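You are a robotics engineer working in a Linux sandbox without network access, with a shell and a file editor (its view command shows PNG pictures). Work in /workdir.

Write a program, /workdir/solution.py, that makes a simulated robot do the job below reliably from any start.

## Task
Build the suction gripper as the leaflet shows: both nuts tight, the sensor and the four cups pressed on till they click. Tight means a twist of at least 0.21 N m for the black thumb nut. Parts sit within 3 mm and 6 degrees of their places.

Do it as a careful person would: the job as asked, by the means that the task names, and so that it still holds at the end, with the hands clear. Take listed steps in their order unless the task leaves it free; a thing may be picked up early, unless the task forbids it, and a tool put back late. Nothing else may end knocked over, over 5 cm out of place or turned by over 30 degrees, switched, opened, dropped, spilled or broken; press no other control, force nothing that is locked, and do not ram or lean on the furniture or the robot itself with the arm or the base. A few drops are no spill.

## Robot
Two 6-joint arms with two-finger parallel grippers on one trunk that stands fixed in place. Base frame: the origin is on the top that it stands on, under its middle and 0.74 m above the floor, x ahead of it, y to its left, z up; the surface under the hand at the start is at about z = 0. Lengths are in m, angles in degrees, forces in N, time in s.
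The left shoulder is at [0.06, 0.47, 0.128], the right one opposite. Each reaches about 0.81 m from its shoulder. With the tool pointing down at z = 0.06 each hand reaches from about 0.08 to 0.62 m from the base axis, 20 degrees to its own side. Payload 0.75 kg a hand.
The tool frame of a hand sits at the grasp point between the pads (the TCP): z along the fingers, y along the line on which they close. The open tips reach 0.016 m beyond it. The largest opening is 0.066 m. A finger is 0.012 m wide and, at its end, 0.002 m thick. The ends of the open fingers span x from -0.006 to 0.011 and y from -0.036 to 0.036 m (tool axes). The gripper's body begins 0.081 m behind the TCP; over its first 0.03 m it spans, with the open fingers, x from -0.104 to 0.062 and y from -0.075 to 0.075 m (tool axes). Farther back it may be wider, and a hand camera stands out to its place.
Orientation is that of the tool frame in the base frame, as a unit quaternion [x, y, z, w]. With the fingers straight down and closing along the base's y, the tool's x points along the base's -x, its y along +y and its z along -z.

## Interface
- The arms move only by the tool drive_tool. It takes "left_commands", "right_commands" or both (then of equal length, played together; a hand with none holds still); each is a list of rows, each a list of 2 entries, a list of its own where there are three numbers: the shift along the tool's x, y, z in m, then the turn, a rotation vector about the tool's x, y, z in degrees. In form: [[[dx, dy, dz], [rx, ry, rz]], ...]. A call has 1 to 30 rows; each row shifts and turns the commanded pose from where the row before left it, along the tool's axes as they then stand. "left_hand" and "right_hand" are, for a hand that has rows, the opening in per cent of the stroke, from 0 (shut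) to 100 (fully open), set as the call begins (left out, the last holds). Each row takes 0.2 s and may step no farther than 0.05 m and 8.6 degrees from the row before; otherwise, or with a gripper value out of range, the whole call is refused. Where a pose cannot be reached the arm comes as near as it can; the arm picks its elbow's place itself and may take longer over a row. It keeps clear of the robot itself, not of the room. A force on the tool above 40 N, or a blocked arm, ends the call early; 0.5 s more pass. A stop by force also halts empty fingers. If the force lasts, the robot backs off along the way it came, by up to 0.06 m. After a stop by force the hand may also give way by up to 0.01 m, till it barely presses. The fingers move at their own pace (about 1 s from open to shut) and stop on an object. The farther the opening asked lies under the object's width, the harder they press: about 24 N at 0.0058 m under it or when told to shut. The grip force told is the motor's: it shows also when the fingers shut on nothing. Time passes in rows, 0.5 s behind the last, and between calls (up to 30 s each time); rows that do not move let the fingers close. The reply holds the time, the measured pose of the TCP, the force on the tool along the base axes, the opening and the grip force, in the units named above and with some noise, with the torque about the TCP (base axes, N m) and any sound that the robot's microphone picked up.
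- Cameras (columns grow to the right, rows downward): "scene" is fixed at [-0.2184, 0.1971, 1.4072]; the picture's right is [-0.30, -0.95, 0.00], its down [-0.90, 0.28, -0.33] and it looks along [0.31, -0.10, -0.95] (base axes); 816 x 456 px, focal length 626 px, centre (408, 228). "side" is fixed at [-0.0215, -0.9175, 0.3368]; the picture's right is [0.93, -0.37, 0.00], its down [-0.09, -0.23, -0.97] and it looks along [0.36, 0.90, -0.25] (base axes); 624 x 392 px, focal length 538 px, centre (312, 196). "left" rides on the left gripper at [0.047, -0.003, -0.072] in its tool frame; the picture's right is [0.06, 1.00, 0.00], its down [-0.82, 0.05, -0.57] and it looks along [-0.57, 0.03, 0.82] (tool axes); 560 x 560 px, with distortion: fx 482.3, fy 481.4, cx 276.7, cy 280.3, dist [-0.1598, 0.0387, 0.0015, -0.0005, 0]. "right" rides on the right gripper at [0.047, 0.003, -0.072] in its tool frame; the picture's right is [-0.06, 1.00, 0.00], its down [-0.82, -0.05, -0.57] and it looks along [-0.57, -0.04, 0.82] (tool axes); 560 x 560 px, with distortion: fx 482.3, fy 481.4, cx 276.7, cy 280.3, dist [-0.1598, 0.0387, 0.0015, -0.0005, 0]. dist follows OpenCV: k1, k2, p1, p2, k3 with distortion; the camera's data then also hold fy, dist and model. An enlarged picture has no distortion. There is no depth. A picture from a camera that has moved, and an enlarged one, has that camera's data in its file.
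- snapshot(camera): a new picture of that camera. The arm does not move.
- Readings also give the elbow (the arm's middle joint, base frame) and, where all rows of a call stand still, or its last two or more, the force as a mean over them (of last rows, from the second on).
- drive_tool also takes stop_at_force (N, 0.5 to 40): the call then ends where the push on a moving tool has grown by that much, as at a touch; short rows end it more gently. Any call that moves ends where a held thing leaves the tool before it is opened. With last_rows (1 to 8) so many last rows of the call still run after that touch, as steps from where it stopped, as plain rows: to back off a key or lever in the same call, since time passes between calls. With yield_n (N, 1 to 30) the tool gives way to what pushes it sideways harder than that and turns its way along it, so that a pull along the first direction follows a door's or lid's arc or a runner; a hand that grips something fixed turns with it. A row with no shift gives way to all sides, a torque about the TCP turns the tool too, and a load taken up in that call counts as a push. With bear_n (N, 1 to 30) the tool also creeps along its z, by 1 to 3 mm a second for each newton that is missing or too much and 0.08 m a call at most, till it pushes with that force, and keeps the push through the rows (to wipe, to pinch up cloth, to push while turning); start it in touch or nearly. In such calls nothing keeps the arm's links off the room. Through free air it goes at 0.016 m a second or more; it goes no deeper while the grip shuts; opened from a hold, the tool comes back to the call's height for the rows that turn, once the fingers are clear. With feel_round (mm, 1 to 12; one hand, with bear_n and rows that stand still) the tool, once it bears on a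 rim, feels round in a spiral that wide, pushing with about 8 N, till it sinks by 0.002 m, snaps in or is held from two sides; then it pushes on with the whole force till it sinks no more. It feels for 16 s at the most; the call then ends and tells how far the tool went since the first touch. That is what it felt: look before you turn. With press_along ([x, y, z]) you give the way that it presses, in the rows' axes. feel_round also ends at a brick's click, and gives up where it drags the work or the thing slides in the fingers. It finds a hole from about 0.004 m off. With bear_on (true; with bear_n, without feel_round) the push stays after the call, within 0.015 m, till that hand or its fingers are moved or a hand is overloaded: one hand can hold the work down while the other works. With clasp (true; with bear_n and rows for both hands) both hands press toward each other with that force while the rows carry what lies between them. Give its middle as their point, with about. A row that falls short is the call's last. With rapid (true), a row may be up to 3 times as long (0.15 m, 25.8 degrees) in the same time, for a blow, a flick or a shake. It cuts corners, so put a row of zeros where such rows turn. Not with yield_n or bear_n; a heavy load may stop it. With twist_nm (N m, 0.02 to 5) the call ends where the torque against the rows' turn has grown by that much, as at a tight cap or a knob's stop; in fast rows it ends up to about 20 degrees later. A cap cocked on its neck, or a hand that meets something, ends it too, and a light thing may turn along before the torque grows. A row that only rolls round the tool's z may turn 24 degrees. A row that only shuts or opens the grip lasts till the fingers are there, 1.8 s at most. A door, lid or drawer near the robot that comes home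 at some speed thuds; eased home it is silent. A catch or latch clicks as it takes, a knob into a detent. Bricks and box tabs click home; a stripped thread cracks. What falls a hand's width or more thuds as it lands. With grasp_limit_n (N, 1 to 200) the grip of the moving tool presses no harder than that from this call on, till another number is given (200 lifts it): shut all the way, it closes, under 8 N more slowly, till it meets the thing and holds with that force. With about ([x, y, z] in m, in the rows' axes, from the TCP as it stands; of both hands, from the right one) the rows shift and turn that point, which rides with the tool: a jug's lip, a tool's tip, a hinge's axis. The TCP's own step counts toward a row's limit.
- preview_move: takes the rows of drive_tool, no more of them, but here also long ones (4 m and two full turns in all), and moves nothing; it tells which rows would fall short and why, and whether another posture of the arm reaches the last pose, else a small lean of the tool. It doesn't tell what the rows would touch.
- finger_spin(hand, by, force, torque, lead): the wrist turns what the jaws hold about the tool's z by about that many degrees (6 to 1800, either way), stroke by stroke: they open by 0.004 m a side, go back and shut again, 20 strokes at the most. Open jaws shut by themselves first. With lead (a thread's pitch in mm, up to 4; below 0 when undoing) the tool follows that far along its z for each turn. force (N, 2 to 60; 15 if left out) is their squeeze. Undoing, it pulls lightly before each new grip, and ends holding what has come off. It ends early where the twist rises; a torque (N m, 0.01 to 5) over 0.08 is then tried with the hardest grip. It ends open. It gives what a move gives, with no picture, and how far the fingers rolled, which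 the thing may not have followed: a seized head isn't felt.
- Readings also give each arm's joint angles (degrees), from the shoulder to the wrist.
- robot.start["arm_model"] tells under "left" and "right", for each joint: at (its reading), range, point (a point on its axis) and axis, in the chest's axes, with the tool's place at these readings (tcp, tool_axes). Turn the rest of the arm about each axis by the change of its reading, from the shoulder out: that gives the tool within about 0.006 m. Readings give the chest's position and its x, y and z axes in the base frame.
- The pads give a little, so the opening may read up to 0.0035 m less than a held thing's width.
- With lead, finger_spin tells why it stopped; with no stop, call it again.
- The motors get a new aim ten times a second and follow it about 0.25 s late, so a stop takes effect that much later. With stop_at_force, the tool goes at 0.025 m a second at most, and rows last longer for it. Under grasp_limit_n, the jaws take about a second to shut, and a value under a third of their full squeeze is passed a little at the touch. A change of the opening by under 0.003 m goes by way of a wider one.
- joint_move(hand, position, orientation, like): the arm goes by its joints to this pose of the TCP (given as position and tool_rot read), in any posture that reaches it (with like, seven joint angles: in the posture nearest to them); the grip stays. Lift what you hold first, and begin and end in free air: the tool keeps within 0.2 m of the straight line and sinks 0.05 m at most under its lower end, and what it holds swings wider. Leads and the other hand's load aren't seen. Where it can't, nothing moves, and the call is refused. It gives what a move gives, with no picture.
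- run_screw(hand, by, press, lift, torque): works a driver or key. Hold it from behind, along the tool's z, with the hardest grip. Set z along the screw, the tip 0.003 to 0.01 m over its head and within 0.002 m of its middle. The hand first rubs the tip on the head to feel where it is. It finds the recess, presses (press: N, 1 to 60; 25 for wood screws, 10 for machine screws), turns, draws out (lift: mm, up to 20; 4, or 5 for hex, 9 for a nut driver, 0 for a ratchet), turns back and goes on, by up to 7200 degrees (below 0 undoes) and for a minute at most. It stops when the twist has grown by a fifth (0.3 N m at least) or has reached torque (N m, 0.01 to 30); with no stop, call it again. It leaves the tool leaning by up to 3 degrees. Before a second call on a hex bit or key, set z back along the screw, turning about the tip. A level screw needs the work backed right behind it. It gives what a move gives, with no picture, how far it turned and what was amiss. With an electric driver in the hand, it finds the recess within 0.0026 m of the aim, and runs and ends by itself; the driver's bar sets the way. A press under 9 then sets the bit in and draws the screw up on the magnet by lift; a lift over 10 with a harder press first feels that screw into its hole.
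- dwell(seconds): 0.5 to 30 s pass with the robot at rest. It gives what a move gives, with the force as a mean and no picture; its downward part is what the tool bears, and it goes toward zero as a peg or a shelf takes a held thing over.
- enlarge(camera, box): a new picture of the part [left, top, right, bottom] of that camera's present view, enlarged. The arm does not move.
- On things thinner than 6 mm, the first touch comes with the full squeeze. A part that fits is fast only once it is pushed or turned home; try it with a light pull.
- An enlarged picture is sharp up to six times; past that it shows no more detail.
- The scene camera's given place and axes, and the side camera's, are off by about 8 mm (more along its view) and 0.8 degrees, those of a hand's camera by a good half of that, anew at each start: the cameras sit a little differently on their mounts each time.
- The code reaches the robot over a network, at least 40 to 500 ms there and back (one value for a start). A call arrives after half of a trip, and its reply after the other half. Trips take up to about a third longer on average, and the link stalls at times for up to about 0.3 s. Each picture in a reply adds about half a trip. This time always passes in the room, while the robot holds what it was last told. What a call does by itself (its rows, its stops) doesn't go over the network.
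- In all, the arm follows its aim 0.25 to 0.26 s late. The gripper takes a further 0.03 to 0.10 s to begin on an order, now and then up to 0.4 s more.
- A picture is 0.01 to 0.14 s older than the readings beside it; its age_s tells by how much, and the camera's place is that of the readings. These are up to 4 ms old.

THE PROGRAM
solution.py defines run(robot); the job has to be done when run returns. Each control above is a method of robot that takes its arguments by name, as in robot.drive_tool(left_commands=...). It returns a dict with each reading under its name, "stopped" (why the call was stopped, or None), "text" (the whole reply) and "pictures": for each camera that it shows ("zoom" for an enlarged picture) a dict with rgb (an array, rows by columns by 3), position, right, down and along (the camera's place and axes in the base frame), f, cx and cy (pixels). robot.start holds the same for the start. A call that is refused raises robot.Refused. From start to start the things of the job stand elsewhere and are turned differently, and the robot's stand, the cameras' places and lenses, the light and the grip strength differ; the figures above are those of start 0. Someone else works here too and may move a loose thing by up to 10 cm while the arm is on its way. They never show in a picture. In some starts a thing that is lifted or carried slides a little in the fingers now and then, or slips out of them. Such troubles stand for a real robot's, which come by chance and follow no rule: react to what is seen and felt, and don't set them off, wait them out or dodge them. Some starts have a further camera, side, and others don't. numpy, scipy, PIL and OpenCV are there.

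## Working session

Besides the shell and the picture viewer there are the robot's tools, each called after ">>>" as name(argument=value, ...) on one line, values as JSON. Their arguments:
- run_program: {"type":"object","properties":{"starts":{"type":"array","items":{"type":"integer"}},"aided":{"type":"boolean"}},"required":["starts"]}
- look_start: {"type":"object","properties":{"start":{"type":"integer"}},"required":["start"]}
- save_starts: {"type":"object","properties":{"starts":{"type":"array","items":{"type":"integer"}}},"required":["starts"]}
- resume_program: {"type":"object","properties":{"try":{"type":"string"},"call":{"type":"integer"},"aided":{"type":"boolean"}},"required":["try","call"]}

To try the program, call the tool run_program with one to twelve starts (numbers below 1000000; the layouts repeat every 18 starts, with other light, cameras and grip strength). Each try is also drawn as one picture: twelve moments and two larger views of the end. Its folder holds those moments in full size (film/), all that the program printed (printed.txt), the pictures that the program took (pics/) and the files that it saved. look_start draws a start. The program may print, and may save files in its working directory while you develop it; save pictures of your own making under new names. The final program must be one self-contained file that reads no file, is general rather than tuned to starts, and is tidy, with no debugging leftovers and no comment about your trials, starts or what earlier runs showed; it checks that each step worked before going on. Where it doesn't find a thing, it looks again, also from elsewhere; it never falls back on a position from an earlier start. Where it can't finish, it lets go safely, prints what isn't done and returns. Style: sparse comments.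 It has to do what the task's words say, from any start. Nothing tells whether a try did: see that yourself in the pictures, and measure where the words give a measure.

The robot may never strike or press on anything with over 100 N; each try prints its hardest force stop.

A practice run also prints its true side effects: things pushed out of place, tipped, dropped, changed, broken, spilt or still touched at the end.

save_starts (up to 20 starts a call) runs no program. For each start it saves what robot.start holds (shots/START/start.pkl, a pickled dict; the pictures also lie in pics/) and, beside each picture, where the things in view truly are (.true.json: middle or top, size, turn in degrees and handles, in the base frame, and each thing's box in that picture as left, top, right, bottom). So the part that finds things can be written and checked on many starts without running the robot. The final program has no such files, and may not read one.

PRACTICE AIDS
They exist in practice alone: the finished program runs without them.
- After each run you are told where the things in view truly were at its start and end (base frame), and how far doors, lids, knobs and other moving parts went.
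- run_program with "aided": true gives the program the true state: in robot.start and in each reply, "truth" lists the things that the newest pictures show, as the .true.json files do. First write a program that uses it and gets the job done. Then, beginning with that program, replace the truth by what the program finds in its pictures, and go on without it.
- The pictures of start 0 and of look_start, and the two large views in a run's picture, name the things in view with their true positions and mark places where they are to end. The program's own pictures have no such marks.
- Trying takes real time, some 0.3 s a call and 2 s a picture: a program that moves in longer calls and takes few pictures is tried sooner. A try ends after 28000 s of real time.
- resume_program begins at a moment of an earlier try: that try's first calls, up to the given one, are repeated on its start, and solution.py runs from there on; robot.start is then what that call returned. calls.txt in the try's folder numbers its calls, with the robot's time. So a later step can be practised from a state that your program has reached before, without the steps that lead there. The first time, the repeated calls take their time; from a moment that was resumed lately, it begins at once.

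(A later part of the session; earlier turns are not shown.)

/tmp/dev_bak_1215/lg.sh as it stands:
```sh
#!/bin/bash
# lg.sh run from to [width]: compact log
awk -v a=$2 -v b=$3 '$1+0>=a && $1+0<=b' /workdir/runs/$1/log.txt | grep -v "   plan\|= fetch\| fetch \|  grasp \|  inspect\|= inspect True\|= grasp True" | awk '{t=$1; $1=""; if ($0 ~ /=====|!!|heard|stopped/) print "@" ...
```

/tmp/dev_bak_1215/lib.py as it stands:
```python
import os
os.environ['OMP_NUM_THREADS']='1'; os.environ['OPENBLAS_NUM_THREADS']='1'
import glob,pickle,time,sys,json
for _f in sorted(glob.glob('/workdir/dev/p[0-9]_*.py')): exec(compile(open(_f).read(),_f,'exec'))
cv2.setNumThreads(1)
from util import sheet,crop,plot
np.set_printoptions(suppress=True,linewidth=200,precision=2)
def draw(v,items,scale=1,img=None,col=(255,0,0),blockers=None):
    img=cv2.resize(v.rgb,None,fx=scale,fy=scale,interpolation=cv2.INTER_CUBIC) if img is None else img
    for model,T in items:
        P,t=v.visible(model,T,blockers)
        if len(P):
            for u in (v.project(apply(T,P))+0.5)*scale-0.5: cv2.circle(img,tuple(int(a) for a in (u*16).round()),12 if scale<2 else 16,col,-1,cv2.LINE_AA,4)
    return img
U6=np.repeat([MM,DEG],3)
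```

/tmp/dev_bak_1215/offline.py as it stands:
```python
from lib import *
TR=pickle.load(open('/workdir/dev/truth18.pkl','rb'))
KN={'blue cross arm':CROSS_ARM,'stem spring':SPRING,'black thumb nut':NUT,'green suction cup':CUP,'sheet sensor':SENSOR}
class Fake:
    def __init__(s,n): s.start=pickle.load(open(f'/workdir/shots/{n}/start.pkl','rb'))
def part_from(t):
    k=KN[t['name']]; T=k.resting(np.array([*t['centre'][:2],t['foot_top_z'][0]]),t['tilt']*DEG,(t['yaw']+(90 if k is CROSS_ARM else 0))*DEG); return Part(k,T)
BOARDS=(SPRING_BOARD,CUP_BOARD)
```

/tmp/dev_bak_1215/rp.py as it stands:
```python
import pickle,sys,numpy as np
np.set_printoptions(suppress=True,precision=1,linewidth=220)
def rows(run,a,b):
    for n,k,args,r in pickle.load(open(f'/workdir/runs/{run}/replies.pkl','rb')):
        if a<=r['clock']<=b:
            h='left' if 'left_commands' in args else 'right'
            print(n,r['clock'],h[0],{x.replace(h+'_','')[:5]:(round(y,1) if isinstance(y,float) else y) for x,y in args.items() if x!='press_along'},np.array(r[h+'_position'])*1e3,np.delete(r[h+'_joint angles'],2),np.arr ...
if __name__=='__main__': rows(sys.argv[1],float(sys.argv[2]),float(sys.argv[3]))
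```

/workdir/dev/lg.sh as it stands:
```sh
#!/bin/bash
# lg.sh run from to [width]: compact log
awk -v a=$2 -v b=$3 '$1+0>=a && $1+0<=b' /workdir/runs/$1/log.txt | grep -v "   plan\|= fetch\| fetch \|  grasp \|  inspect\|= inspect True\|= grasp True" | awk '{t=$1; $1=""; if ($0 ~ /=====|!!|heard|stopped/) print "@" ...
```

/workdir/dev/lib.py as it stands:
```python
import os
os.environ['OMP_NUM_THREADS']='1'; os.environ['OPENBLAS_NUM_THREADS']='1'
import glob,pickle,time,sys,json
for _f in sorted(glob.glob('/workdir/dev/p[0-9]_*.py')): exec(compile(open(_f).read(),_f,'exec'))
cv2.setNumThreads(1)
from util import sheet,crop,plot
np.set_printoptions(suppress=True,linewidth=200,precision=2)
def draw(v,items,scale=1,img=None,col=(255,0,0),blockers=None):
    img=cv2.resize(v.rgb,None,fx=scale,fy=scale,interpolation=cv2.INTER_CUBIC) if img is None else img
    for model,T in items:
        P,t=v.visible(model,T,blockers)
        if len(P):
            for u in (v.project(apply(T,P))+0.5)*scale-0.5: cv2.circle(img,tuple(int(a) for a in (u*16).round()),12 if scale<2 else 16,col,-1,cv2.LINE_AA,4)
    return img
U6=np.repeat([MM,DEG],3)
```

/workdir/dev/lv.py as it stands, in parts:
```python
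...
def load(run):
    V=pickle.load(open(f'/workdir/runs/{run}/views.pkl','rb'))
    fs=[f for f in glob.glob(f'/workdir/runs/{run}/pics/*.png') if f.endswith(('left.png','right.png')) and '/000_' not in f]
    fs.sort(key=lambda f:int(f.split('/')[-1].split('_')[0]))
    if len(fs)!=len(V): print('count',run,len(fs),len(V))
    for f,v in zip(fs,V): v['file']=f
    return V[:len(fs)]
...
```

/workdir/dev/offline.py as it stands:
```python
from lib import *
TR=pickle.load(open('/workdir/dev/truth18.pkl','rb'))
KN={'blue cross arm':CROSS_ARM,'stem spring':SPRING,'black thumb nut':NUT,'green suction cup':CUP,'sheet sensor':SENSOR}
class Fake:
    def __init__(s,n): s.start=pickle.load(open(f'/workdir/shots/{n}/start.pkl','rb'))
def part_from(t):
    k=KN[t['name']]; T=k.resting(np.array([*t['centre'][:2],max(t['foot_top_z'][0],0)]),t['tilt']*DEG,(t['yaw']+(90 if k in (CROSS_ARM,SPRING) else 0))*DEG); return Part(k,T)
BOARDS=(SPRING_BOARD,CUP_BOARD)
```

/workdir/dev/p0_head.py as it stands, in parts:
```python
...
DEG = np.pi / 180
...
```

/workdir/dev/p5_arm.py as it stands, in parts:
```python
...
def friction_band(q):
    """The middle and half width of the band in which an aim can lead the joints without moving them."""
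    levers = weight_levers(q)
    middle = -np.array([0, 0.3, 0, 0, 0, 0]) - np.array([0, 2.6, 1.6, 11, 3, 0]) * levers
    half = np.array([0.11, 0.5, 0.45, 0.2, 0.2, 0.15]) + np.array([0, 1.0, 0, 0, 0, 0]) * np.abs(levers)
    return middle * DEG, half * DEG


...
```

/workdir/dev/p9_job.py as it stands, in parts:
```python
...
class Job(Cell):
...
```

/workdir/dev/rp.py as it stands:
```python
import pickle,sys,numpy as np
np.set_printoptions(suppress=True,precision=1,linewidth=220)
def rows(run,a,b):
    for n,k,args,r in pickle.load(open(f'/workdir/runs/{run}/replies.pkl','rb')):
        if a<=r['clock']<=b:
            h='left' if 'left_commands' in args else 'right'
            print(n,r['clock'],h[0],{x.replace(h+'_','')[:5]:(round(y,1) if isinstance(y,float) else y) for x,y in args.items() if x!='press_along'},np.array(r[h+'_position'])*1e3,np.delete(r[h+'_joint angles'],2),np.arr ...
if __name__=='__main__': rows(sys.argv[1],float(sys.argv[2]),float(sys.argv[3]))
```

>>> run_program(starts=[40,41,43,45,46,49,52,53,47,32], aided=true)

```text
start 40: the program ran to its end; ended at 2507 s after 877 calls; force stops 0; side effects: none; picture: runs/026_start40/film.png
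truly, at the start (base frame, m): gripper body middle [0.268, -0.017, 0.044], turned 90.0 degrees; blue cross arm middle [0.044, 0.114, 0.028], turned 78.0 degrees; blue cross arm middle [0.196, 0.222, 0.028], turned -122.0 degrees; stem spring middle [0.257, 0.42, 0.026], turned -56.0 degrees; stem spring middle [0.314, 0.447, 0.014], turned 95.0 degrees; stem spring middle [0.216, 0.34, 0.026], turned -113.0 degrees; stem spring middle [0.318, 0.155, 0.014], turned 179.0 degrees; black thumb nut middle [0.414, 0.379, 0.011], turned 150.0 degrees; black thumb nut middle [0.37, 0.472, 0.011], turned -115.0 degrees; green suction cup middle [0.137, -0.029, 0.019], turned 113.0 degrees; green suction cup middle [0.292, -0.181, 0.031], turned 18.0 degrees; green suction cup middle [0.158, -0.102, 0.019], turned 87.0 degrees; green suction cup middle [0.374, -0.164, 0.031], turned 39.0 degrees; sheet sensor middle [0.314, -0.313, 0.034], turned -87.0 degrees; leaflet middle [0.518, -0.002, 0.133], turned -91.0 degrees; spring board middle [0.278, 0.365, 0.012], turned -92.0 degrees
truly, at the end (base frame, m): gripper body middle [0.266, -0.018, 0.044], turned 93.0 degrees; blue cross arm middle [0.263, 0.051, 0.088], turned -87.0 degrees; blue cross arm middle [0.269, -0.088, 0.088], turned 93.0 degrees; stem spring middle [0.33, 0.056, 0.09], turned 26.0 degrees; stem spring middle [0.201, -0.092, 0.09], turned -126.0 degrees; stem spring middle [0.338, -0.083, 0.09], turned 10.0 degrees; stem spring middle [0.194, 0.047, 0.09], turned -59.0 degrees; black thumb nut middle [0.263, 0.052, 0.087], turned 96.0 degrees; black thumb nut middle [0.27, -0.088, 0.087], turned 6.0 degrees; green suction cup middle [0.134, -0.037, 0.016], turned 115.0 degrees; green suction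 cup middle [0.331, 0.055, 0.124], turned 157.0 degrees; green suction cup middle [0.195, 0.047, 0.124], turned 136.0 degrees; green suction cup middle [0.337, -0.084, 0.124], turned 162.0 degrees; sheet sensor middle [0.266, -0.018, 0.096], turned -156.0 degrees; spring board middle [0.28, 0.367, 0.012], turned -93.0 degrees; cup board middle [0.28, -0.22, 0.013], turned -90.0 degrees
Stopped: CAP
Not done: 1 x cup
{'found13': 1, 'feel thumb nut': 1, 'feel spring': 4, 'it has shifted in the fingers': 1, 'the fingers did not close on i': 1, 'feel cup': 2, 'no free way for the right arm': 4, 'no room to take it': 2, 'CAP': 1} cpu 1227 213

start 41: the program ran to its end; ended at 1453 s after 700 calls; force stops 0; side effects: none; picture: runs/026_start41/film.png
truly, at the start (base frame, m): gripper body middle [0.275, 0.075, 0.044], turned -90.0 degrees; blue cross arm middle [0.059, 0.196, 0.028], turned 85.0 degrees; blue cross arm middle [0.389, 0.103, 0.028], turned 170.0 degrees; stem spring middle [0.382, 0.281, 0.014], turned -135.0 degrees; stem spring middle [0.295, 0.48, 0.014], turned 30.0 degrees; stem spring middle [0.309, 0.321, 0.014], turned -83.0 degrees; stem spring middle [0.472, 0.335, 0.014], turned -11.0 degrees; black thumb nut middle [0.351, 0.36, 0.023], turned -176.0 degrees; black thumb nut middle [0.177, 0.36, 0.011], turned 58.0 degrees; green suction cup middle [0.302, -0.239, 0.019], turned 154.0 degrees; green suction cup middle [0.161, -0.02, 0.019], turned 129.0 degrees; green suction cup middle [0.158, -0.184, 0.031], turned 126.0 degrees; green suction cup middle [0.227, -0.295, 0.019], turned -164.0 degrees; sheet sensor middle [0.238, -0.179, 0.046], turned -113.0 degrees; cup board middle [0.242, -0.163, 0.013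], turned -81.0 degrees; leaflet middle [0.545, 0.071, 0.133], turned -92.0 degrees
truly, at the end (base frame, m): gripper body middle [0.276, 0.081, 0.044], turned -88.0 degrees; blue cross arm middle [0.274, 0.15, 0.088], turned 92.0 degrees; blue cross arm middle [0.278, 0.01, 0.087], turned -88.0 degrees; stem spring middle [0.21, 0.009, 0.09], turned 144.0 degrees; stem spring middle [0.346, 0.012, 0.09], turned 177.0 degrees; stem spring middle [0.205, 0.148, 0.09], turned 141.0 degrees; stem spring middle [0.341, 0.152, 0.09], turned -23.0 degrees; black thumb nut middle [0.278, 0.011, 0.087], turned -162.0 degrees; black thumb nut middle [0.274, 0.151, 0.087], turned 159.0 degrees; green suction cup middle [0.346, 0.013, 0.124], turned 85.0 degrees; green suction cup middle [0.342, 0.152, 0.124], turned 99.0 degrees; green suction cup middle [0.206, 0.148, 0.124], turned -144.0 degrees; green suction cup middle [0.21, 0.008, 0.124], turned -28.0 degrees; sheet sensor middle [0.276, 0.081, 0.096], turned 157.0 degrees; spring board middle [0.309, 0.407, 0.012], turned -89.0 degrees; cup board middle [0.242, -0.163, 0.013], turned -81.0 degrees
Done.
{'found15': 1, 'feel thumb nut': 1, 'feel spring': 1, 'feel cup': 1} cpu 302 197

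start 43: the program ran to its end; ended at 2079 s after 880 calls; force stops 0; side effects: none; picture: runs/026_start43/film.png
truly, at the start (base frame, m): gripper body middle [0.307, 0.001, 0.044], turned 80.0 degrees; blue cross arm middle [0.376, 0.187, 0.028], turned -103.0 degrees; blue cross arm middle [0.394, 0.256, 0.028], turned -91.0 degrees; stem spring middle [0.531, 0.277, 0.014], turned -2.0 degrees; stem spring middle [0.252, 0.234, 0.014], turned -68.0 degrees; stem spring middle [0.459, 0.433, 0.014], turned 72.0 degrees; stem spring middle [0.45, 0.124, 0.014], turned -165.0 degrees; black thumb nut middle [0.252, 0.443, 0.011], turned -168.0 degrees; black thumb nut middle [0.516, 0.359, 0.011], turned 177.0 degrees; green suction cup middle [0.179, -0.157, 0.019], turned 7.0 degrees; green suction cup middle [0.235, -0.352, 0.019], turned -75.0 degrees; green suction cup middle [0.198, -0.219, 0.031], turned -59.0 degrees; green suction cup middle [0.168, -0.302, 0.019], turned -152.0 degrees; sheet sensor middle [0.255, -0.15, 0.046], turned -73.0 degrees; cup board middle [0.294, -0.211, 0.013], turned -89.0 degrees; spring board middle [0.375, 0.36, 0.012], turned -90.0 degrees
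truly, at the end (base frame, m): gripper body middle [0.311, -0.022, 0.044], turned 89.0 degrees; blue cross arm middle [0.311, -0.092, 0.088], turned 88.0 degrees; blue cross arm middle [0.314, 0.047, 0.087], turned -91.0 degrees; stem spring middle [0.246, 0.048, 0.09], turned 70.0 degrees; stem spring middle [0.242, -0.09, 0.09], turned 126.0 degrees; stem spring middle [0.378, -0.094, 0.09], turned -55.0 degrees; stem spring middle [0.382, 0.047, 0.09], turned -177.0 degrees; black thumb nut middle [0.31, -0.092, 0.087], turned -142.0 degrees; black thumb nut middle [0.313, 0.048, 0.087], turned 180.0 degrees; green suction cup middle [0.382, 0.046, 0.124], turned 21.0 degrees; green suction cup middle [0.243, -0.09, 0.124], turned -127.0 degrees; green suction cup middle [0.246, 0.049, 0.124], turned 165.0 degrees; green suction cup middle [0.379, -0.094, 0.124], turned -19.0 degrees; sheet sensor middle [0.311, -0.022, 0.096], turned -179.0 degrees; spring board middle [0.375, 0.36, 0.012], turned -90.0 degrees; cup board middle [0.294, -0.211, 0.013], turned -89.0 degrees
Done.
{'found13': 1, 'feel cross arm': 1, 'feel thumb nut': 1, 'feel spring': 3, 'feel cup': 2} cpu 588 199

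start 45: the program ran to its end; ended at 1366 s after 722 calls; force stops 0; side effects: none; picture: runs/026_start45/film.png
truly, at the start (base frame, m): gripper body middle [0.194, 0.01, 0.044], turned 149.0 degrees; blue cross arm middle [0.16, 0.153, 0.028], turned 90.0 degrees; blue cross arm middle [0.457, 0.377, 0.028], turned 165.0 degrees; stem spring middle [0.202, 0.393, 0.026], turned 136.0 degrees; stem spring middle [0.251, 0.209, 0.014], turned 153.0 degrees; stem spring middle [0.174, 0.209, 0.014], turned 104.0 degrees; stem spring middle [0.079, 0.34, 0.014], turned 96.0 degrees; black thumb nut middle [0.291, 0.438, 0.011], turned 171.0 degrees; black thumb nut middle [0.242, 0.261, 0.011], turned -157.0 degrees; green suction cup middle [0.101, -0.169, 0.019], turned -56.0 degrees; green suction cup middle [0.241, -0.244, 0.031], turned -8.0 degrees; green suction cup middle [0.328, -0.14, 0.019], turned -70.0 degrees; green suction cup middle [0.276, -0.33, 0.019], turned 116.0 degrees; sheet sensor middle [0.327, -0.195, 0.046], turned 96.0 degrees; leaflet middle [0.464, 0.025, 0.133], turned -90.0 degrees; spring board middle [0.225, 0.36, 0.012], turned -90.0 degrees
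truly, at the end (base frame, m): gripper body middle [0.196, 0.011, 0.044], turned 152.0 degrees; blue cross arm middle [0.134, 0.044, 0.088], turned -28.0 degrees; blue cross arm middle [0.257, -0.023, 0.088], turned -28.0 degrees; stem spring middle [0.289, 0.037, 0.09], turned -157.0 degrees; stem spring middle [0.225, -0.083, 0.09], turned -95.0 degrees; stem spring middle [0.102, -0.016, 0.09], turned 173.0 degrees; stem spring middle [0.165, 0.104, 0.09], turned -4.0 degrees; black thumb nut middle [0.134, 0.044, 0.087], turned 144.0 degrees; black thumb nut middle [0.257, -0.022, 0.087], turned 67.0 degrees; green suction cup middle [0.166, 0.104, 0.124], turned -54.0 degrees; green suction cup middle [0.29, 0.037, 0.124], turned 175.0 degrees; green suction cup middle [0.103, -0.016, 0.124], turned -172.0 degrees; green suction cup middle [0.225, -0.083, 0.124], turned -92.0 degrees; sheet sensor middle [0.196, 0.011, 0.096], turned 22.0 degrees; spring board middle [0.225, 0.36, 0.012], turned -90.0 degrees; cup board middle [0.23, -0.22, 0.013], turned -90.0 degrees
Done.
{'found13': 1, 'feel thumb nut': 1, 'feel sensor': 3, 'feel cup': 2} cpu 299 196

start 46: the program ran to its end; ended at 1732 s after 838 calls; force stops 0; side effects: none; picture: runs/026_start46/film.png
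truly, at the start (base frame, m): gripper body middle [0.377, 0.02, 0.044], turned -102.0 degrees; blue cross arm middle [0.376, 0.192, 0.028], turned -98.0 degrees; blue cross arm middle [0.24, 0.5, 0.028], turned -75.0 degrees; stem spring middle [0.448, 0.479, 0.014], turned -75.0 degrees; stem spring middle [0.213, 0.324, 0.014], turned -100.0 degrees; stem spring middle [0.522, 0.261, 0.014], turned 28.0 degrees; stem spring middle [0.336, 0.286, 0.014], turned 123.0 degrees; black thumb nut middle [0.517, 0.413, 0.011], turned -124.0 degrees; black thumb nut middle [0.286, 0.259, 0.011], turned -58.0 degrees; green suction cup middle [0.23, -0.165, 0.019], turned 138.0 degrees; green suction cup middle [0.376, -0.215, 0.031], turned -135.0 degrees; green suction cup middle [0.369, -0.088, 0.019], turned 122.0 degrees; green suction cup middle [0.522, -0.259, 0.019], turned -89.0 degrees; sheet sensor middle [0.399, -0.338, 0.034], turned 4.0 degrees; spring board middle [0.375, 0.36, 0.012], turned -90.0 degrees; cup board middle [0.38, -0.22, 0.013], turned -90.0 degrees
truly, at the end (base frame, m): gripper body middle [0.379, 0.022, 0.044], turned -102.0 degrees; blue cross arm middle [0.364, -0.046, 0.088], turned 78.0 degrees; blue cross arm middle [0.394, 0.09, 0.088], turned 78.0 degrees; stem spring middle [0.297, -0.032, 0.09], turned 146.0 degrees; stem spring middle [0.431, -0.06, 0.09], turned 88.0 degrees; stem spring middle [0.328, 0.104, 0.09], turned 10.0 degrees; stem spring middle [0.461, 0.076, 0.09], turned -87.0 degrees; black thumb nut middle [0.364, -0.046, 0.087], turned 145.0 degrees; black thumb nut middle [0.394, 0.091, 0.087], turned -179.0 degrees; green suction cup middle [0.461, 0.076, 0.124], turned 141.0 degrees; green suction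 cup middle [0.328, 0.104, 0.124], turned -29.0 degrees; green suction cup middle [0.298, -0.032, 0.124], turned -23.0 degrees; green suction cup middle [0.431, -0.061, 0.124], turned -12.0 degrees; sheet sensor middle [0.379, 0.022, 0.096], turned -55.0 degrees; spring board middle [0.375, 0.36, 0.012], turned -90.0 degrees; cup board middle [0.38, -0.22, 0.013], turned -90.0 degrees
Done.
{'found12': 1, 'feel cross arm': 2, 'feel thumb nut': 1, 'feel spring': 3, 'feel cup': 3, 'row 1 steps farther than a row': 1} cpu 404 202

start 49: the program ran to its end; ended at 1445 s after 730 calls; force stops 0; side effects: none; picture: runs/026_start49/film.png
truly, at the start (base frame, m): gripper body middle [0.326, -0.01, 0.044], turned 83.0 degrees; blue cross arm middle [0.296, 0.14, 0.028], turned -96.0 degrees; blue cross arm middle [0.372, 0.232, 0.028], turned -83.0 degrees; stem spring middle [0.309, 0.284, 0.007], turned 173.0 degrees; stem spring middle [0.483, 0.254, 0.014], turned -169.0 degrees; stem spring middle [0.356, 0.482, 0.014], turned -16.0 degrees; black thumb nut middle [0.508, 0.44, 0.011], turned 45.0 degrees; black thumb nut middle [0.438, 0.474, 0.011], turned 34.0 degrees; green suction cup middle [0.335, -0.307, 0.019], turned 171.0 degrees; green suction cup middle [0.401, -0.336, 0.019], turned 142.0 degrees; green suction cup middle [0.449, -0.043, 0.019], turned -159.0 degrees; green suction cup middle [0.466, 0.046, 0.019], turned 141.0 degrees; sheet sensor middle [0.255, -0.287, 0.034], turned -26.0 degrees; cup board middle [0.38, -0.22, 0.013], turned -90.0 degrees; spring board middle [0.375, 0.36, 0.012], turned -90.0 degrees; leaflet middle [0.616, 0.026, 0.133], turned -92.0 degrees
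truly, at the end (base frame, m): gripper body middle [0.326, -0.01, 0.044], turned 83.0 degrees; blue cross arm middle [0.334, 0.059, 0.087], turned -96.0 degrees; blue cross arm middle [0.318, -0.08, 0.088], turned 83.0 degrees; stem spring middle [0.402, 0.053, 0.09], turned 137.0 degrees; stem spring middle [0.384, -0.088, 0.09], turned 121.0 degrees; black thumb nut middle [0.334, 0.059, 0.087], turned -9.0 degrees; black thumb nut middle [0.318, -0.08, 0.087], turned 19.0 degrees; green suction cup middle [0.25, -0.072, 0.124], turned 105.0 degrees; green suction cup middle [0.267, 0.066, 0.124], turned -103.0 degrees; green suction cup middle [0.385, -0.088, 0.124], turned -165.0 degrees; green suction cup middle [0.402, 0.052, 0.124], turned 89.0 degrees; sheet sensor middle [0.326, -0.01, 0.096], turned -108.0 degrees; spring board middle [0.375, 0.36, 0.012], turned -90.0 degrees; cup board middle [0.38, -0.22, 0.013], turned -90.0 degrees
Done.
{'found13': 1, 'feel cross arm': 1, 'feel spring': 3, 'feel cup': 3} cpu 315 200

start 52: the program ran to its end; ended at 1950 s after 877 calls; force stops 0; side effects: none; picture: runs/026_start52/film.png
truly, at the start (base frame, m): gripper body middle [0.238, -0.038, 0.044], turned -82.0 degrees; blue cross arm middle [0.272, 0.145, 0.028], turned 81.0 degrees; blue cross arm middle [0.32, 0.205, 0.028], turned -91.0 degrees; stem spring middle [0.429, 0.287, 0.014], turned -76.0 degrees; stem spring middle [0.222, 0.296, 0.014], turned -132.0 degrees; stem spring middle [0.264, 0.237, 0.007], turned 177.0 degrees; stem spring middle [0.374, 0.086, 0.014], turned -40.0 degrees; black thumb nut middle [0.344, 0.412, 0.011], turned 117.0 degrees; black thumb nut middle [0.488, 0.311, 0.011], turned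 -13.0 degrees; green suction cup middle [0.392, 0.014, 0.019], turned -132.0 degrees; green suction cup middle [0.193, -0.331, 0.019], turned -108.0 degrees; green suction cup middle [0.276, -0.403, 0.019], turned -153.0 degrees; green suction cup middle [0.412, -0.314, 0.031], turned 76.0 degrees; sheet sensor middle [0.436, -0.097, 0.034], turned -91.0 degrees; cup board middle [0.34, -0.247, 0.013], turned -95.0 degrees; spring board middle [0.325, 0.31, 0.012], turned -90.0 degrees
truly, at the end (base frame, m): gripper body middle [0.24, -0.037, 0.044], turned -81.0 degrees; blue cross arm middle [0.229, 0.032, 0.088], turned 99.0 degrees; blue cross arm middle [0.25, -0.106, 0.088], turned -81.0 degrees; stem spring middle [0.162, 0.022, 0.09], turned 76.0 degrees; stem spring middle [0.184, -0.118, 0.09], turned 19.0 degrees; stem spring middle [0.296, 0.043, 0.09], turned -155.0 degrees; stem spring middle [0.318, -0.096, 0.09], turned -27.0 degrees; black thumb nut middle [0.229, 0.032, 0.087], turned 94.0 degrees; black thumb nut middle [0.251, -0.106, 0.087], turned -138.0 degrees; green suction cup middle [0.296, 0.043, 0.124], turned -122.0 degrees; green suction cup middle [0.246, -0.403, 0.015], turned -131.0 degrees; green suction cup middle [0.317, -0.095, 0.124], turned 7.0 degrees; green suction cup middle [0.162, 0.021, 0.124], turned 176.0 degrees; sheet sensor middle [0.24, -0.037, 0.096], turned -63.0 degrees; spring board middle [0.325, 0.31, 0.012], turned -90.0 degrees; cup board middle [0.34, -0.247, 0.013], turned -95.0 degrees
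Stopped: cup: something is in the way of the fingers
Not done: 1 x cup
{'found13': 1, 'feel spring': 3, 'feel cup': 1, 'something is in the way of the': 5, 'the right arm did not arrive': 2, 'cup: something is in the way o': 1} cpu 501 212

start 53: the program ran to its end; ended at 1531 s after 720 calls; force stops 0; side effects: none; picture: runs/026_start53/film.png
truly, at the start (base frame, m): gripper body middle [0.33, -0.021, 0.044], turned -27.0 degrees; blue cross arm middle [0.207, 0.134, 0.028], turned -91.0 degrees; blue cross arm middle [0.52, 0.319, 0.028], turned -37.0 degrees; stem spring middle [0.215, 0.385, 0.014], turned 140.0 degrees; stem spring middle [0.403, 0.267, 0.026], turned 29.0 degrees; stem spring middle [0.295, 0.189, 0.007], turned -9.0 degrees; stem spring middle [0.278, 0.381, 0.014], turned 131.0 degrees; black thumb nut middle [0.185, 0.187, 0.011], turned -15.0 degrees; black thumb nut middle [0.27, 0.253, 0.023], turned -6.0 degrees; green suction cup middle [0.268, -0.241, 0.031], turned 70.0 degrees; green suction cup middle [0.185, -0.279, 0.031], turned 71.0 degrees; green suction cup middle [0.339, -0.321, 0.019], turned 24.0 degrees; green suction cup middle [0.304, -0.389, 0.019], turned 4.0 degrees; sheet sensor middle [0.17, -0.115, 0.034], turned -53.0 degrees; leaflet middle [0.564, -0.025, 0.133], turned -90.0 degrees; cup board middle [0.279, -0.229, 0.013], turned -95.0 degrees
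truly, at the end (base frame, m): gripper body middle [0.331, -0.02, 0.044], turned -23.0 degrees; blue cross arm middle [0.395, -0.048, 0.088], turned -24.0 degrees; blue cross arm middle [0.267, 0.007, 0.088], turned 157.0 degrees; stem spring middle [0.241, -0.055, 0.09], turned -34.0 degrees; stem spring middle [0.423, 0.015, 0.09], turned 106.0 degrees; stem spring middle [0.295, 0.069, 0.09], turned 133.0 degrees; stem spring middle [0.367, -0.11, 0.09], turned -62.0 degrees; black thumb nut middle [0.396, -0.048, 0.087], turned 156.0 degrees; black thumb nut middle [0.267, 0.008, 0.087], turned 13.0 degrees; green suction cup middle [0.294, 0.069, 0.124], turned -57.0 degrees; green suction cup middle [0.185, -0.279, 0.031], turned 71.0 degrees; green suction cup middle [0.423, 0.014, 0.124], turned -13.0 degrees; green suction cup middle [0.304, -0.389, 0.019], turned 4.0 degrees; sheet sensor middle [0.331, -0.02, 0.096], turned -167.0 degrees; spring board middle [0.323, 0.256, 0.012], turned -99.0 degrees; cup board middle [0.279, -0.229, 0.013], turned -95.0 degrees
Stopped: cup: the right arm did not arrive
Not done: 2 x cup
{'found14': 1, 'feel spring': 3, 'feel cup': 1, 'the right arm did not arrive': 7, 'cup: the right arm did not arr': 1} cpu 359 194

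start 47: the program ran to its end; ended at 1647 s after 742 calls; force stops 0; side effects: none; picture: runs/026_start47/film.png
truly, at the start (base frame, m): gripper body middle [0.215, -0.054, 0.044], turned -131.0 degrees; blue cross arm middle [0.399, 0.115, 0.028], turned -97.0 degrees; blue cross arm middle [0.361, 0.21, 0.028], turned -99.0 degrees; stem spring middle [0.29, 0.39, 0.014], turned -173.0 degrees; stem spring middle [0.503, 0.324, 0.014], turned 60.0 degrees; stem spring middle [0.473, 0.042, 0.014], turned -65.0 degrees; stem spring middle [0.329, 0.413, 0.014], turned -95.0 degrees; black thumb nut middle [0.515, 0.392, 0.011], turned 48.0 degrees; black thumb nut middle [0.222, 0.111, 0.011], turned -89.0 degrees; green suction cup middle [0.464, -0.055, 0.019], turned -44.0 degrees; green suction cup middle [0.476, -0.361, 0.019], turned 31.0 degrees; green suction cup middle [0.37, -0.377, 0.019], turned -34.0 degrees; green suction cup middle [0.392, 0.03, 0.019], turned 19.0 degrees; sheet sensor middle [0.311, -0.322, 0.046], turned -142.0 degrees; spring board middle [0.375, 0.31, 0.012], turned -90.0 degrees; leaflet middle [0.609, -0.009, 0.133], turned -90.0 degrees
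truly, at the end (base frame, m): gripper body middle [0.215, -0.051, 0.044], turned -131.0 degrees; blue cross arm middle [0.262, 0.0, 0.088], turned -132.0 degrees; blue cross arm middle [0.17, -0.104, 0.088], turned 48.0 degrees; stem spring middle [0.119, -0.058, 0.09], turned -49.0 degrees; stem spring middle [0.21, 0.045, 0.09], turned -139.0 degrees; stem spring middle [0.312, -0.045, 0.09], turned -167.0 degrees; stem spring middle [0.221, -0.149, 0.09], turned 66.0 degrees; black thumb nut middle [0.169, -0.104, 0.087], turned -114.0 degrees; black thumb nut middle [0.262, 0.001, 0.087], turned 153.0 degrees; green suction cup middle [0.313, -0.045, 0.124], turned 35.0 degrees; green suction cup middle [0.119, -0.059, 0.124], turned 169.0 degrees; green suction cup middle [0.22, -0.149, 0.124], turned 119.0 degrees; green suction cup middle [0.211, 0.045, 0.124], turned 7.0 degrees; sheet sensor middle [0.215, -0.051, 0.096], turned -3.0 degrees; spring board middle [0.375, 0.31, 0.012], turned -90.0 degrees; cup board middle [0.391, -0.263, 0.013], turned -89.0 degrees
Done.
{'found13': 1, 'feel cross arm': 2, 'something is in the way of the': 1, 'feel spring': 2, 'feel cup': 1} cpu 322 197

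start 32: the program ran to its end; ended at 1689 s after 793 calls; force stops 0; side effects: none; picture: runs/026_start32/film.png
truly, at the start (base frame, m): gripper body middle [0.273, -0.009, 0.044], turned -84.0 degrees; blue cross arm middle [0.356, 0.137, 0.028], turned -89.0 degrees; blue cross arm middle [0.288, 0.22, 0.028], turned 93.0 degrees; stem spring middle [0.353, 0.399, 0.014], turned -140.0 degrees; stem spring middle [0.205, 0.178, 0.014], turned -174.0 degrees; stem spring middle [0.166, 0.115, 0.014], turned 157.0 degrees; stem spring middle [0.165, 0.338, 0.014], turned -81.0 degrees; black thumb nut middle [0.405, 0.053, 0.011], turned 68.0 degrees; black thumb nut middle [0.251, 0.434, 0.011], turned -117.0 degrees; green suction cup middle [0.299, -0.21, 0.019], turned 17.0 degrees; green suction cup middle [0.397, -0.269, 0.031], turned -128.0 degrees; green suction cup middle [0.163, -0.205, 0.019], turned -9.0 degrees; green suction cup middle [0.393, -0.445, 0.019], turned 134.0 degrees; sheet sensor middle [0.237, -0.173, 0.034], turned 151.0 degrees; spring board middle [0.325, 0.31, 0.012], turned -90.0 degrees; leaflet middle [0.564, -0.025, 0.133], turned -90.0 degrees
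truly, at the end (base frame, m): gripper body middle [0.274, -0.008, 0.044], turned -83.0 degrees; blue cross arm middle [0.283, -0.077, 0.087], turned 97.0 degrees; blue cross arm middle [0.264, 0.061, 0.088], turned 97.0 degrees; stem spring middle [0.351, -0.068, 0.09], turned -35.0 degrees; stem spring middle [0.215, -0.086, 0.09], turned -5.0 degrees; stem spring middle [0.332, 0.069, 0.09], turned 28.0 degrees; stem spring middle [0.197, 0.053, 0.09], turned 152.0 degrees; black thumb nut middle [0.283, -0.077, 0.087], turned 14.0 degrees; black thumb nut middle [0.265, 0.061, 0.087], turned -158.0 degrees; green suction cup middle [0.216, -0.086, 0.124], turned 145.0 degrees; green suction cup middle [0.197, 0.054, 0.124], turned -16.0 degrees; green suction cup middle [0.332, 0.069, 0.124], turned -32.0 degrees; green suction cup middle [0.351, -0.069, 0.124], turned 76.0 degrees; sheet sensor middle [0.274, -0.008, 0.096], turned 54.0 degrees; spring board middle [0.325, 0.31, 0.012], turned -90.0 degrees; cup board middle [0.34, -0.307, 0.013], turned -91.0 degrees
Done.
{'found13': 1, 'feel sensor': 1, 'feel spring': 2, 'feel cup': 3} cpu 438 226
```

```bash
cd /workdir/dev; head -1 ../runs/026_start53/log.txt; grep "!!" ../runs/026_start{53,52,46,47}/log.txt | cut -c12-190; t=$(grep "=====" ../runs/026_start53/log.txt | tail -1 | awk '{print $1}'); ./lg.sh 026_start53 $t 1600 900; python3 rp.py 026_start53 $t $(python3 -c "print($t+60)") | cut -c1-210
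```

```text
   0.0  {'OPENBLAS_NUM_THREADS': '1', 'OMP_NUM_THREADS': '1'} 2
_start53/log.txt:1436.7       !! travel Trouble('the right arm did not arrive') ['travel:1546']
_start53/log.txt:1451.0       !! travel Trouble('the right arm did not arrive') ['travel:1546']
_start53/log.txt:1465.2       !! travel Trouble('the right arm did not arrive') ['travel:1546']
_start53/log.txt:1480.1       !! travel Trouble('the right arm did not arrive') ['travel:1546']
_start53/log.txt:1494.9       !! travel Trouble('the right arm did not arrive') ['travel:1546']
_start53/log.txt:1509.5       !! travel Trouble('the right arm did not arrive') ['travel:1546']
_start53/log.txt:1524.1       !! travel Trouble('the right arm did not arrive') ['travel:1546']
_start53/log.txt:1524.1   !! build Hopeless('cup: the right arm did not arrive') ['build:1764', 'complete:2272', 'complete:1784']
_start52/log.txt:1732.8      !! grasp Trouble('something is in the way of the fingers') ['grasp:1878']
_start52/log.txt:1784.1      !! grasp Trouble('something is in the way of the fingers') ['grasp:1878']
_start52/log.txt:1792.5       !! travel Trouble('the right arm did not arrive') ['travel:1546']
_start52/log.txt:1836.5      !! grasp Trouble('something is in the way of the fingers') ['grasp:1878']
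_start52/log.txt:1845.0       !! travel Trouble('the right arm did not arrive') ['travel:1546']
_start52/log.txt:1889.1      !! grasp Trouble('something is in the way of the fingers') ['grasp:1878']
_start52/log.txt:1939.2      !! grasp Trouble('something is in the way of the fingers') ['grasp:1878']
_start52/log.txt:1939.2   !! build Hopeless('cup: something is in the way of the fingers') ['build:1764', 'complete:2272', 'complete:1784']
_start46/log.txt:1460.3       !! stroke Refused('row 1 steps farther than a row can; nothing moved') ['f:2256', 'call:67', '_answer:53']
_start47/log.txt: 515.3      !! grasp Trouble('something is in the way of the fingers') ['grasp:1878']

@1431.1 ===== seat:cup[70. 68.] call 683; = plan (cup@[304. -386. 18.] l0, <right grip 10 cost 0.2 tilt 10 at [304. -388. 46.] l0>, None) 2s;@1436.7 !! travel Trouble('the right arm did not arrive') ['travel:1546']; recover; find_body; ob M(0.56,925,1); = plan (cup@[304. -386. 18.] l0, <right grip 10 cost 0.2 tilt 10 at [304. -388. 46.] l0>, None) 2s;@1451.0 !! travel Trouble('the right arm did not arrive') ['travel:1546']; recover; find_body; ob M(0.56,936,1); = plan (cup@[304. -386. 18.] l0, <right grip 10 cost 0.2 tilt 10 at [304. -388. 46.] l0>, None) 2s;@1465.2 !! travel Trouble('the right arm did not arrive') ['travel:1546']; recover; find_body; ob M(0.56,934,1); = plan (cup@[304. -386. 18.] l0, <right grip 10 cost 0.2 tilt 10 at [304. -388. 46.] l0>, None) 2s;@1480.1 !! travel Trouble('the right arm did not arrive') ['travel:1546']; recover; find_body; ob M(0.56,938,0); = plan (cu

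683 1431.1 r {'secon': 0.5} [421.5   6.4 196.2] [ 44.9  33.3  53.8  26.   69.5 -56.7] [7. 8. 1.] 56.2  
684 1436.7 r {'comma': 15, 'hand': 100.0} [ 285.2 -397.5  111.4] [ 15.2 -16.6 130.6   3.4  68.7  -5.7] [ 6.  3. -0.] 65.9  
685 1437.5 l {'comma': 1, 'hand': 100.0} [294.6 424.2 293.3] [ 11.4 -21.8  99.4  -0.4 101.9  -0.2] [1. 0. 1.] 65.9  
686 1438.5 r {'comma': 1, 'hand': 100.0} [ 284.9 -397.8  111.3] [ 15.1 -16.7 130.6   3.4  68.8  -5.6] [ 3.  1. -0.] 65.9  
687 1444.0 r {'comma': 21, 'hand': 100.0} [328.2 -30.6 192.5] [ 52.4  25.8  62.2  16.4  83.9 111.3] [-7. -9. -4.] 65.9  
689 1451.0 r {'comma': 19, 'hand': 100.0} [ 285.1 -398.2  111.2] [ 15.1 -16.5 130.5   3.4  68.9  -5.4] [7. 2. 1.] 65.9  
690 1451.9 l {'comma': 1, 'hand': 100.0} [294.6 424.2 293.4] [ 11.4 -21.8  99.4  -0.4 101.9  -0.2] [ 0. -1. -0.] 65.9  
691 1452.8 r {'comma': 1, 'hand': 100.0} [ 284.8 -398.3  111. ] [ 15.1 -16.5 130.6   3.4  68.9  -5.4] [5. 4. 1.] 65.9  
692 1458.2 r {'comma': 21, 'hand': 100.0} [327.8 -30.6 191.8] [ 52.5  25.6  62.7  16.2  83.4 110.9] [ -6. -10.  -4.] 65.9  
694 1465.2 r {'comma': 19, 'hand': 100.0} [ 285.6 -397.5  110.7] [ 15.2 -16.3 130.5   3.3  68.7  -5.3] [6. 2. 1.] 65.9  
695 1466.1 l {'comma': 1, 'hand': 100.0} [294.6 424.2 293.4] [ 11.4 -21.8  99.4  -0.4 101.9  -0.2] [ 0. -1.  0.] 65.9  
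696 1467.0 r {'comma': 1, 'hand': 100.0} [ 285.3 -397.6  110.5] [ 15.2 -16.4 130.6   3.3  68.7  -5.3] [5. 2. 1.] 65.9  
697 1472.4 r {'comma': 21, 'hand': 100.0} [328.7 -31.  192.8] [ 52.3  25.7  62.4  16.3  83.8 111.3] [-8. -9. -4.] 65.9  
699 1480.1 r {'comma': 19, 'hand': 100.0} [ 284.9 -398.7  110.8] [ 15.  -16.5 130.6   3.3  68.8  -5.4] [7. 2. 1.] 65.9  
700 1481.0 l {'comma': 1, 'hand': 100.0} [294.6 424.2 293.4] [ 11.4 -21.8  99.4  -0.4 101.9  -0.2] [ 0.  0. -0.] 65.9  
701 1481.9 r {'comma': 1, 'hand': 100.0} [ 284.6 -398.9  110.6] [ 15.  -16.6 130.7   3.3  68.7  -5.4] [6. 2. 1.] 65.9  
702 1487.3 r {'comma': 21, 'hand': 100.0} [328.  -31.5 192.8] [ 52.3  25.4  62.9  16.4  83.4 110.9] [ -8. -10.  -4.] 65.9  
```

```bash
cd /workdir/dev; ./lg.sh 026_start53 1375 1431 900; python3 rp.py 026_start53 1375 1432 | cut -c1-170; python3 - <<'E'
import pickle
for n,k,a,r in pickle.load(open('/workdir/runs/026_start53/replies.pkl','rb'))[-60:]:
    ex={x:y for x,y in r.items() if not x.startswith(('left','right','chest','clock'))}
    if any(v for v in ex.values()): print(n,k,ex)
E
```

```text
@1375.1 ===== seat:cup[-71. -68.] call 654; = plan (cup@[338. -319. 18.] l0, <right grip 30 cost 0.3 tilt 30 at [339. -319. 47.] l0>, None) 2s; = plan (cup@[338. -319. 18.] l0, <right grip 30 cost 0.3 tilt 30 at [339. -320. 47.] l0>, None) 1s; ih M(0.62,211,0,) [-0.6 0.2 -0.3 -0.3 -0.3 0.2]; held 38.5 [-0.7 0.2 -0.4 -0.3 -0.6 0.2]; fit right seat:cup[-71. -68.]; ih M(0.58,211,0,) [0.3 0. -0.2 -0.1 0.1 0.]; ob M(0.69,57,3); sk [0.1 -0.8 14.] l1.9; se [0.1 -0.8 14.] l1.9; ih M(0.57,211,0,) [-0. -0. 0. 0. -0. -0.]; ob M(0.57,65,2); sk [0.5 -1.2 0.3] l0.7; se [0.2 0.1 5.1] l0.6; sk [0.2 0.2 -4.7] l0.1; sk [-0.1 0.1 -7.9] l0.5;@1425.2 heard snap; press [0.1 -1.9 -8.7] l1.3 6;

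654 1375.1 r {'secon': 0.5} [294.5  65.4 194.1] [ 74.   29.6  60.3 -25.1  66.7  55.5] [ 3. 10. -1.] 55.9  
655 1381.1 r {'comma': 15, 'hand': 100.0} [ 322.1 -333.9  133.9] [ 26.6  -6.2 115.6   1.4  74.7  -2.3] [ 7.  3. -1.] 65.9  
657 1389.5 r {'comma': 24, 'hand': 84.8} [ 340.6 -320.1   86.7] [  11.8    8.7  113.1   27.2   77.1 -133.5] [1. 0. 3.] 55.9  
659 1391.3 r {'comma': 3} [ 340.5 -320.1   78.3] [  11.6    7.6  116.1   28.3   72.6 -135.1] [ 8.  2. -1.] 55.9  
660 1393.2 r {'comma': 6} [ 341.  -319.5   67.7] [  11.8    9.3  116.2   28.2   71.6 -135.7] [-0. -1.  2.] 55.9  
661 1394.1 r {'comma': 1} [ 341.3 -320.8   67.5] [  11.6    9.4  116.2   28.2   71.7 -136. ] [ 4.  2. -2.] 55.9  
662 1396.4 r {'comma': 7} [ 341.7 -321.5   47.8] [  11.9   12.6  116.2   27.7   70.1 -137.2] [-2. -0.  2.] 55.9  
663 1398.2 r {'comma': 3, 'grasp': 200, 'hand': 0.0} [ 340.6 -321.7   47.7] [  11.9   12.7  116.2   27.6   70.3 -137.1] [ 2.  0. -0.] 38.5  
664 1400.9 r {'comma': 10} [ 339.2 -320.7   91.3] [  11.4    5.3  116.2   28.5   73.5 -134.5] [7. 1. 0.] 38.5  
666 1408.1 r {'comma': 24} [425.9   9.  195.2] [ 45.   41.2  38.4  23.7  82.1 -51.6] [-11. -12.  -5.] 38.5  
668 1410.4 r {'comma': 4} [422.6   9.1 182.5] [ 45.3  36.6  49.8  24.4  72.9 -54.9] [14. 12.  3.] 38.5  
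669 1411.9 r {'comma': 4} [423.1   9.7 174.9] [ 45.4  37.3  49.8  24.2  72.8 -55.5] [-3. -3.  0.] 38.5  
671 1414.2 r {'comma': 5} [424.   10.3 161.4] [ 45.4  38.6  49.8  24.2  72.9 -55.7] [-11. -11.  -4.] 38.5  
672 1415.1 r {'comma': 1} [422.8  11.3 164.1] [ 45.4  38.6  49.3  24.6  73.3 -55.5] [-4. -5. -4.] 38.5  
673 1416.0 r {'comma': 1} [423.4  10.7 165.1] [ 45.4  38.6  49.1  24.3  73.4 -55.1] [-5. -5. -4.] 38.5  
674 1417.0 r {'comma': 1} [424.4  11.6 166.1] [ 45.4  38.6  49.   24.3  73.2 -54.8] [-0. -1. -2.] 38.5  
675 1417.8 r {'comma': 1} [424.4  11.6 166. ] [ 45.4  38.6  49.   24.3  73.2 -54.8] [6. 6. 2.] 38.5  
676 1418.7 r {'comma': 1} [422.5   9.8 162.7] [ 45.4  38.6  49.5  24.3  73.5 -54.7] [-2. -2. -3.] 38.5  
677 1419.6 r {'comma': 1} [424.   11.4 166.2] [ 45.4  39.   48.2  24.3  74.  -54.6] [-11. -11.  -4.] 38.5  
678 1421.9 r {'comma': 8} [424.2  12.  156.4] [ 45.4  40.   48.1  24.3  74.1 -55.7] [0. 0. 4.] 38.5  
679 1423.5 r {'comma': 5} [424.   12.2 153.2] [ 45.5  40.3  48.1  24.1  74.1 -55.6] [-2. -3.  4.] 38.5  
680 1425.2 r {'comma': 5} [423.7  10.8 152.4] [ 45.7  40.2  48.1  23.1  74.3 -55.3] [ 3.  6. 14.] 38.5 snap 
681 1426.9 r {'comma': 2, 'hand': 84.8} [423.3  10.4 152.6] [ 45.7  40.2  48.   23.1  74.6 -55.3] [-6. -7. -4.] 56.2  
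682 1429.9 r {'comma': 11} [421.5   6.5 195.9] [ 44.9  33.4  53.8  26.   69.5 -56.8] [10. 11.  3.] 56.2  
683 1431.1 r {'secon': 0.5} [421.5   6.4 196.2] [ 44.9  33.3  53.8  26.   69.5 -56.7] [7. 8. 1.] 56.2  
650 drive_tool {'stopped': 'stopped in row 3 (right hand): it sank and bears again, or is held from two sides; the commanded pose is now the measured one', 'the right tool went since the first touch': [-0.0018, -0.0021, -0.0105], 'heard': 'snap', 'stopped in row 3 (right hand)': 'it sank and bears again, or is held from two sides; the commanded pose is now the measured one'}
680 drive_tool {'stopped': None, 'heard': 'snap'}
```

```bash
cd /workdir/dev; cat > st.py <<'E'
from offline import *
class L(pickle.Unpickler):
    def persistent_load(s,k): return None if k=='robot' else globals()[k]
    def find_class(s,m,n): return globals()[n] if n in globals() and isinstance(globals()[n],type) and not m.startswith(('numpy','coll')) else super().find_class(m,n)
def states(run):
    for f in sorted(glob.glob(f'/workdir/runs/{run}/state_*.pkl'),key=lambda f:float(f.split('_')[-1][:-4])):
        j=Job.__new__(Job); j.__dict__.update(L(open(f,'rb')).load()[0]); yield float(f.split('_')[-1][:-4]),j
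if __name__=='__main__':
  np.set_printoptions(precision=1)
  for run in sys.argv[1:]:
    for t,j in list(states(run))[-6:]:
        for a in j.arms:
            if a.aim is not None: print(run[-2:],t,a.name[0],(a.aim-a.q-friction_band(a.q)[0])/DEG,'learnt',a.learnt[0]/DEG,a.learnt[1]/DEG)
E
python3 st.py 026_start53 026_start52 026_start45
```

```text
53 971.0 r [ 0.1  1.2 -0.6  0.1  0.  -0.1] learnt [-0.1 -0.4  0.1 -0.1  0.1 -0.1] [ 0.1  0.2 -0.  -0.1  0.2  0.1]
53 1044.1 r [ 0.3  0.9  0.1 -0.2 -0.6  0.2] learnt [-0.1 -0.4  0.1 -0.1  0.1 -0.1] [ 0.1  0.2 -0.  -0.1  0.2  0.1]
53 1124.1 l [-0.2 -1.2 -0.2  0.1  0.   0.1] learnt [-0.1 -0.5  0.1  0.2 -0.1 -0.1] [ 0.1  0.2  0.3  0.4  0.1 -0. ]
53 1305.0 l [-0.1 -0.9 -0.4 -0.1  0.2  0.3] learnt [-0.2 -0.5 -0.2  0.3  0.2 -0.1] [ 0.1  0.2 -0.1  0.4  0.2 -0.2]
53 1375.1 r [ 0.2 -1.2  0.2  0.1 -0.1 -0. ] learnt [-0.1 -0.6  0.1  0.2 -0.3  0.1] [ 0.1  0.2  0.3  0.2  0.1 -0. ]
53 1431.1 r [ 0.7  1.7 -5.7 -2.7  4.4  2.8] learnt [-0.1 -0.4  0.  -0.2  0.2 -0. ] [-0.  -0.   0.2 -0.1  0.1 -0.2]
52 1265.9 r [ 0.4  0.9  0.4 -0.2 -0.2  0.3] learnt [-0.1 -0.2 -0.3  0.2 -0.2 -0.1] [ 0.1  0.1  0.1  0.1 -0.1 -0.2]
52 1364.2 l [-0.2  0.7 -0.4 -0.2 -0.4 -0.4] learnt [-0.  -0.  -0.  -0.2 -0.3  0.1] [ 0.1  0.3  0.2 -0.3  0.1  0.1]
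52 1501.4 l [-0.2 -0.8  0.4  0.1 -0.3  0. ] learnt [ 0.1  0.  -0.1  0.5  0.2  0.2] [ 0.2  0.5 -0.2  0.1  0.2  0.1]
52 1561.7 r [ 0.1 -1.  -0.   0.2  0.1 -0. ] learnt [-0.1 -0.5 -0.3  0.2 -0.1 -0.1] [ 0.   0.3  0.2 -0.2 -0.1  0.1]
52 1614.1 l [ 0.  -0.9  0.1 -0.  -0.3 -0. ] learnt [-0.1 -0.1 -0.1 -0.1  0.2 -0.1] [ 0.1  0.2  0.1 -0.   0.2  0.1]
52 1679.9 r [-0.  -1.2 -0.  -0.2 -0.3  0.1] learnt [-0.  -0.3 -0.2 -0.1  0.1  0.4] [ 0.1  0.2 -0.1 -0.2 -0.   0.2]
45 1011.6 r [ 0.1  0.8 -0.1  0.2 -0.3 -0.4] learnt [-0.  -0.4  0.1 -0.1  0.3 -0.1] [ 0.2  0.2  0.1 -0.  -0.1  0.2]
45 1075.9 l [-0.4 -0.9  0.4  0.1 -0.4 -0.3] learnt [-0.1 -0.3 -0.1  0.2  0.  -0.1] [-0.   0.4 -0.   0.3  0.3 -0.2]
45 1131.1 l [ 0.1 -0.5  0.2 -0.4  0.  -0.1] learnt [-0.1 -0.1 -0.5 -0.4  0.1  0.1] [ 0.   0.3 -0.1  0.1  0.2 -0. ]
45 1186.6 l [-0.1 -0.5 -0.3  0.2 -0.4  0.1] learnt [-0.  -0.1 -0.4  0.1  0.   0.1] [ 0.   0.6 -0.2 -0.2  0.3 -0. ]
45 1245.4 r [-0.1 -1.2  0.1 -0.  -0.2 -0. ] learnt [ 0.  -0.3  0.1 -0.3 -0.   0. ] [ 0.2  0.2 -0.1 -0.  -0.1  0.2]
45 1302.9 r [-0.1 -1.5  0.5 -0.1 -0.5 -0.1] learnt [-0.1 -0.5  0.   0.   0.1 -0.1] [ 0.2  0.  -0.2 -0.1 -0.1  0. ]
```

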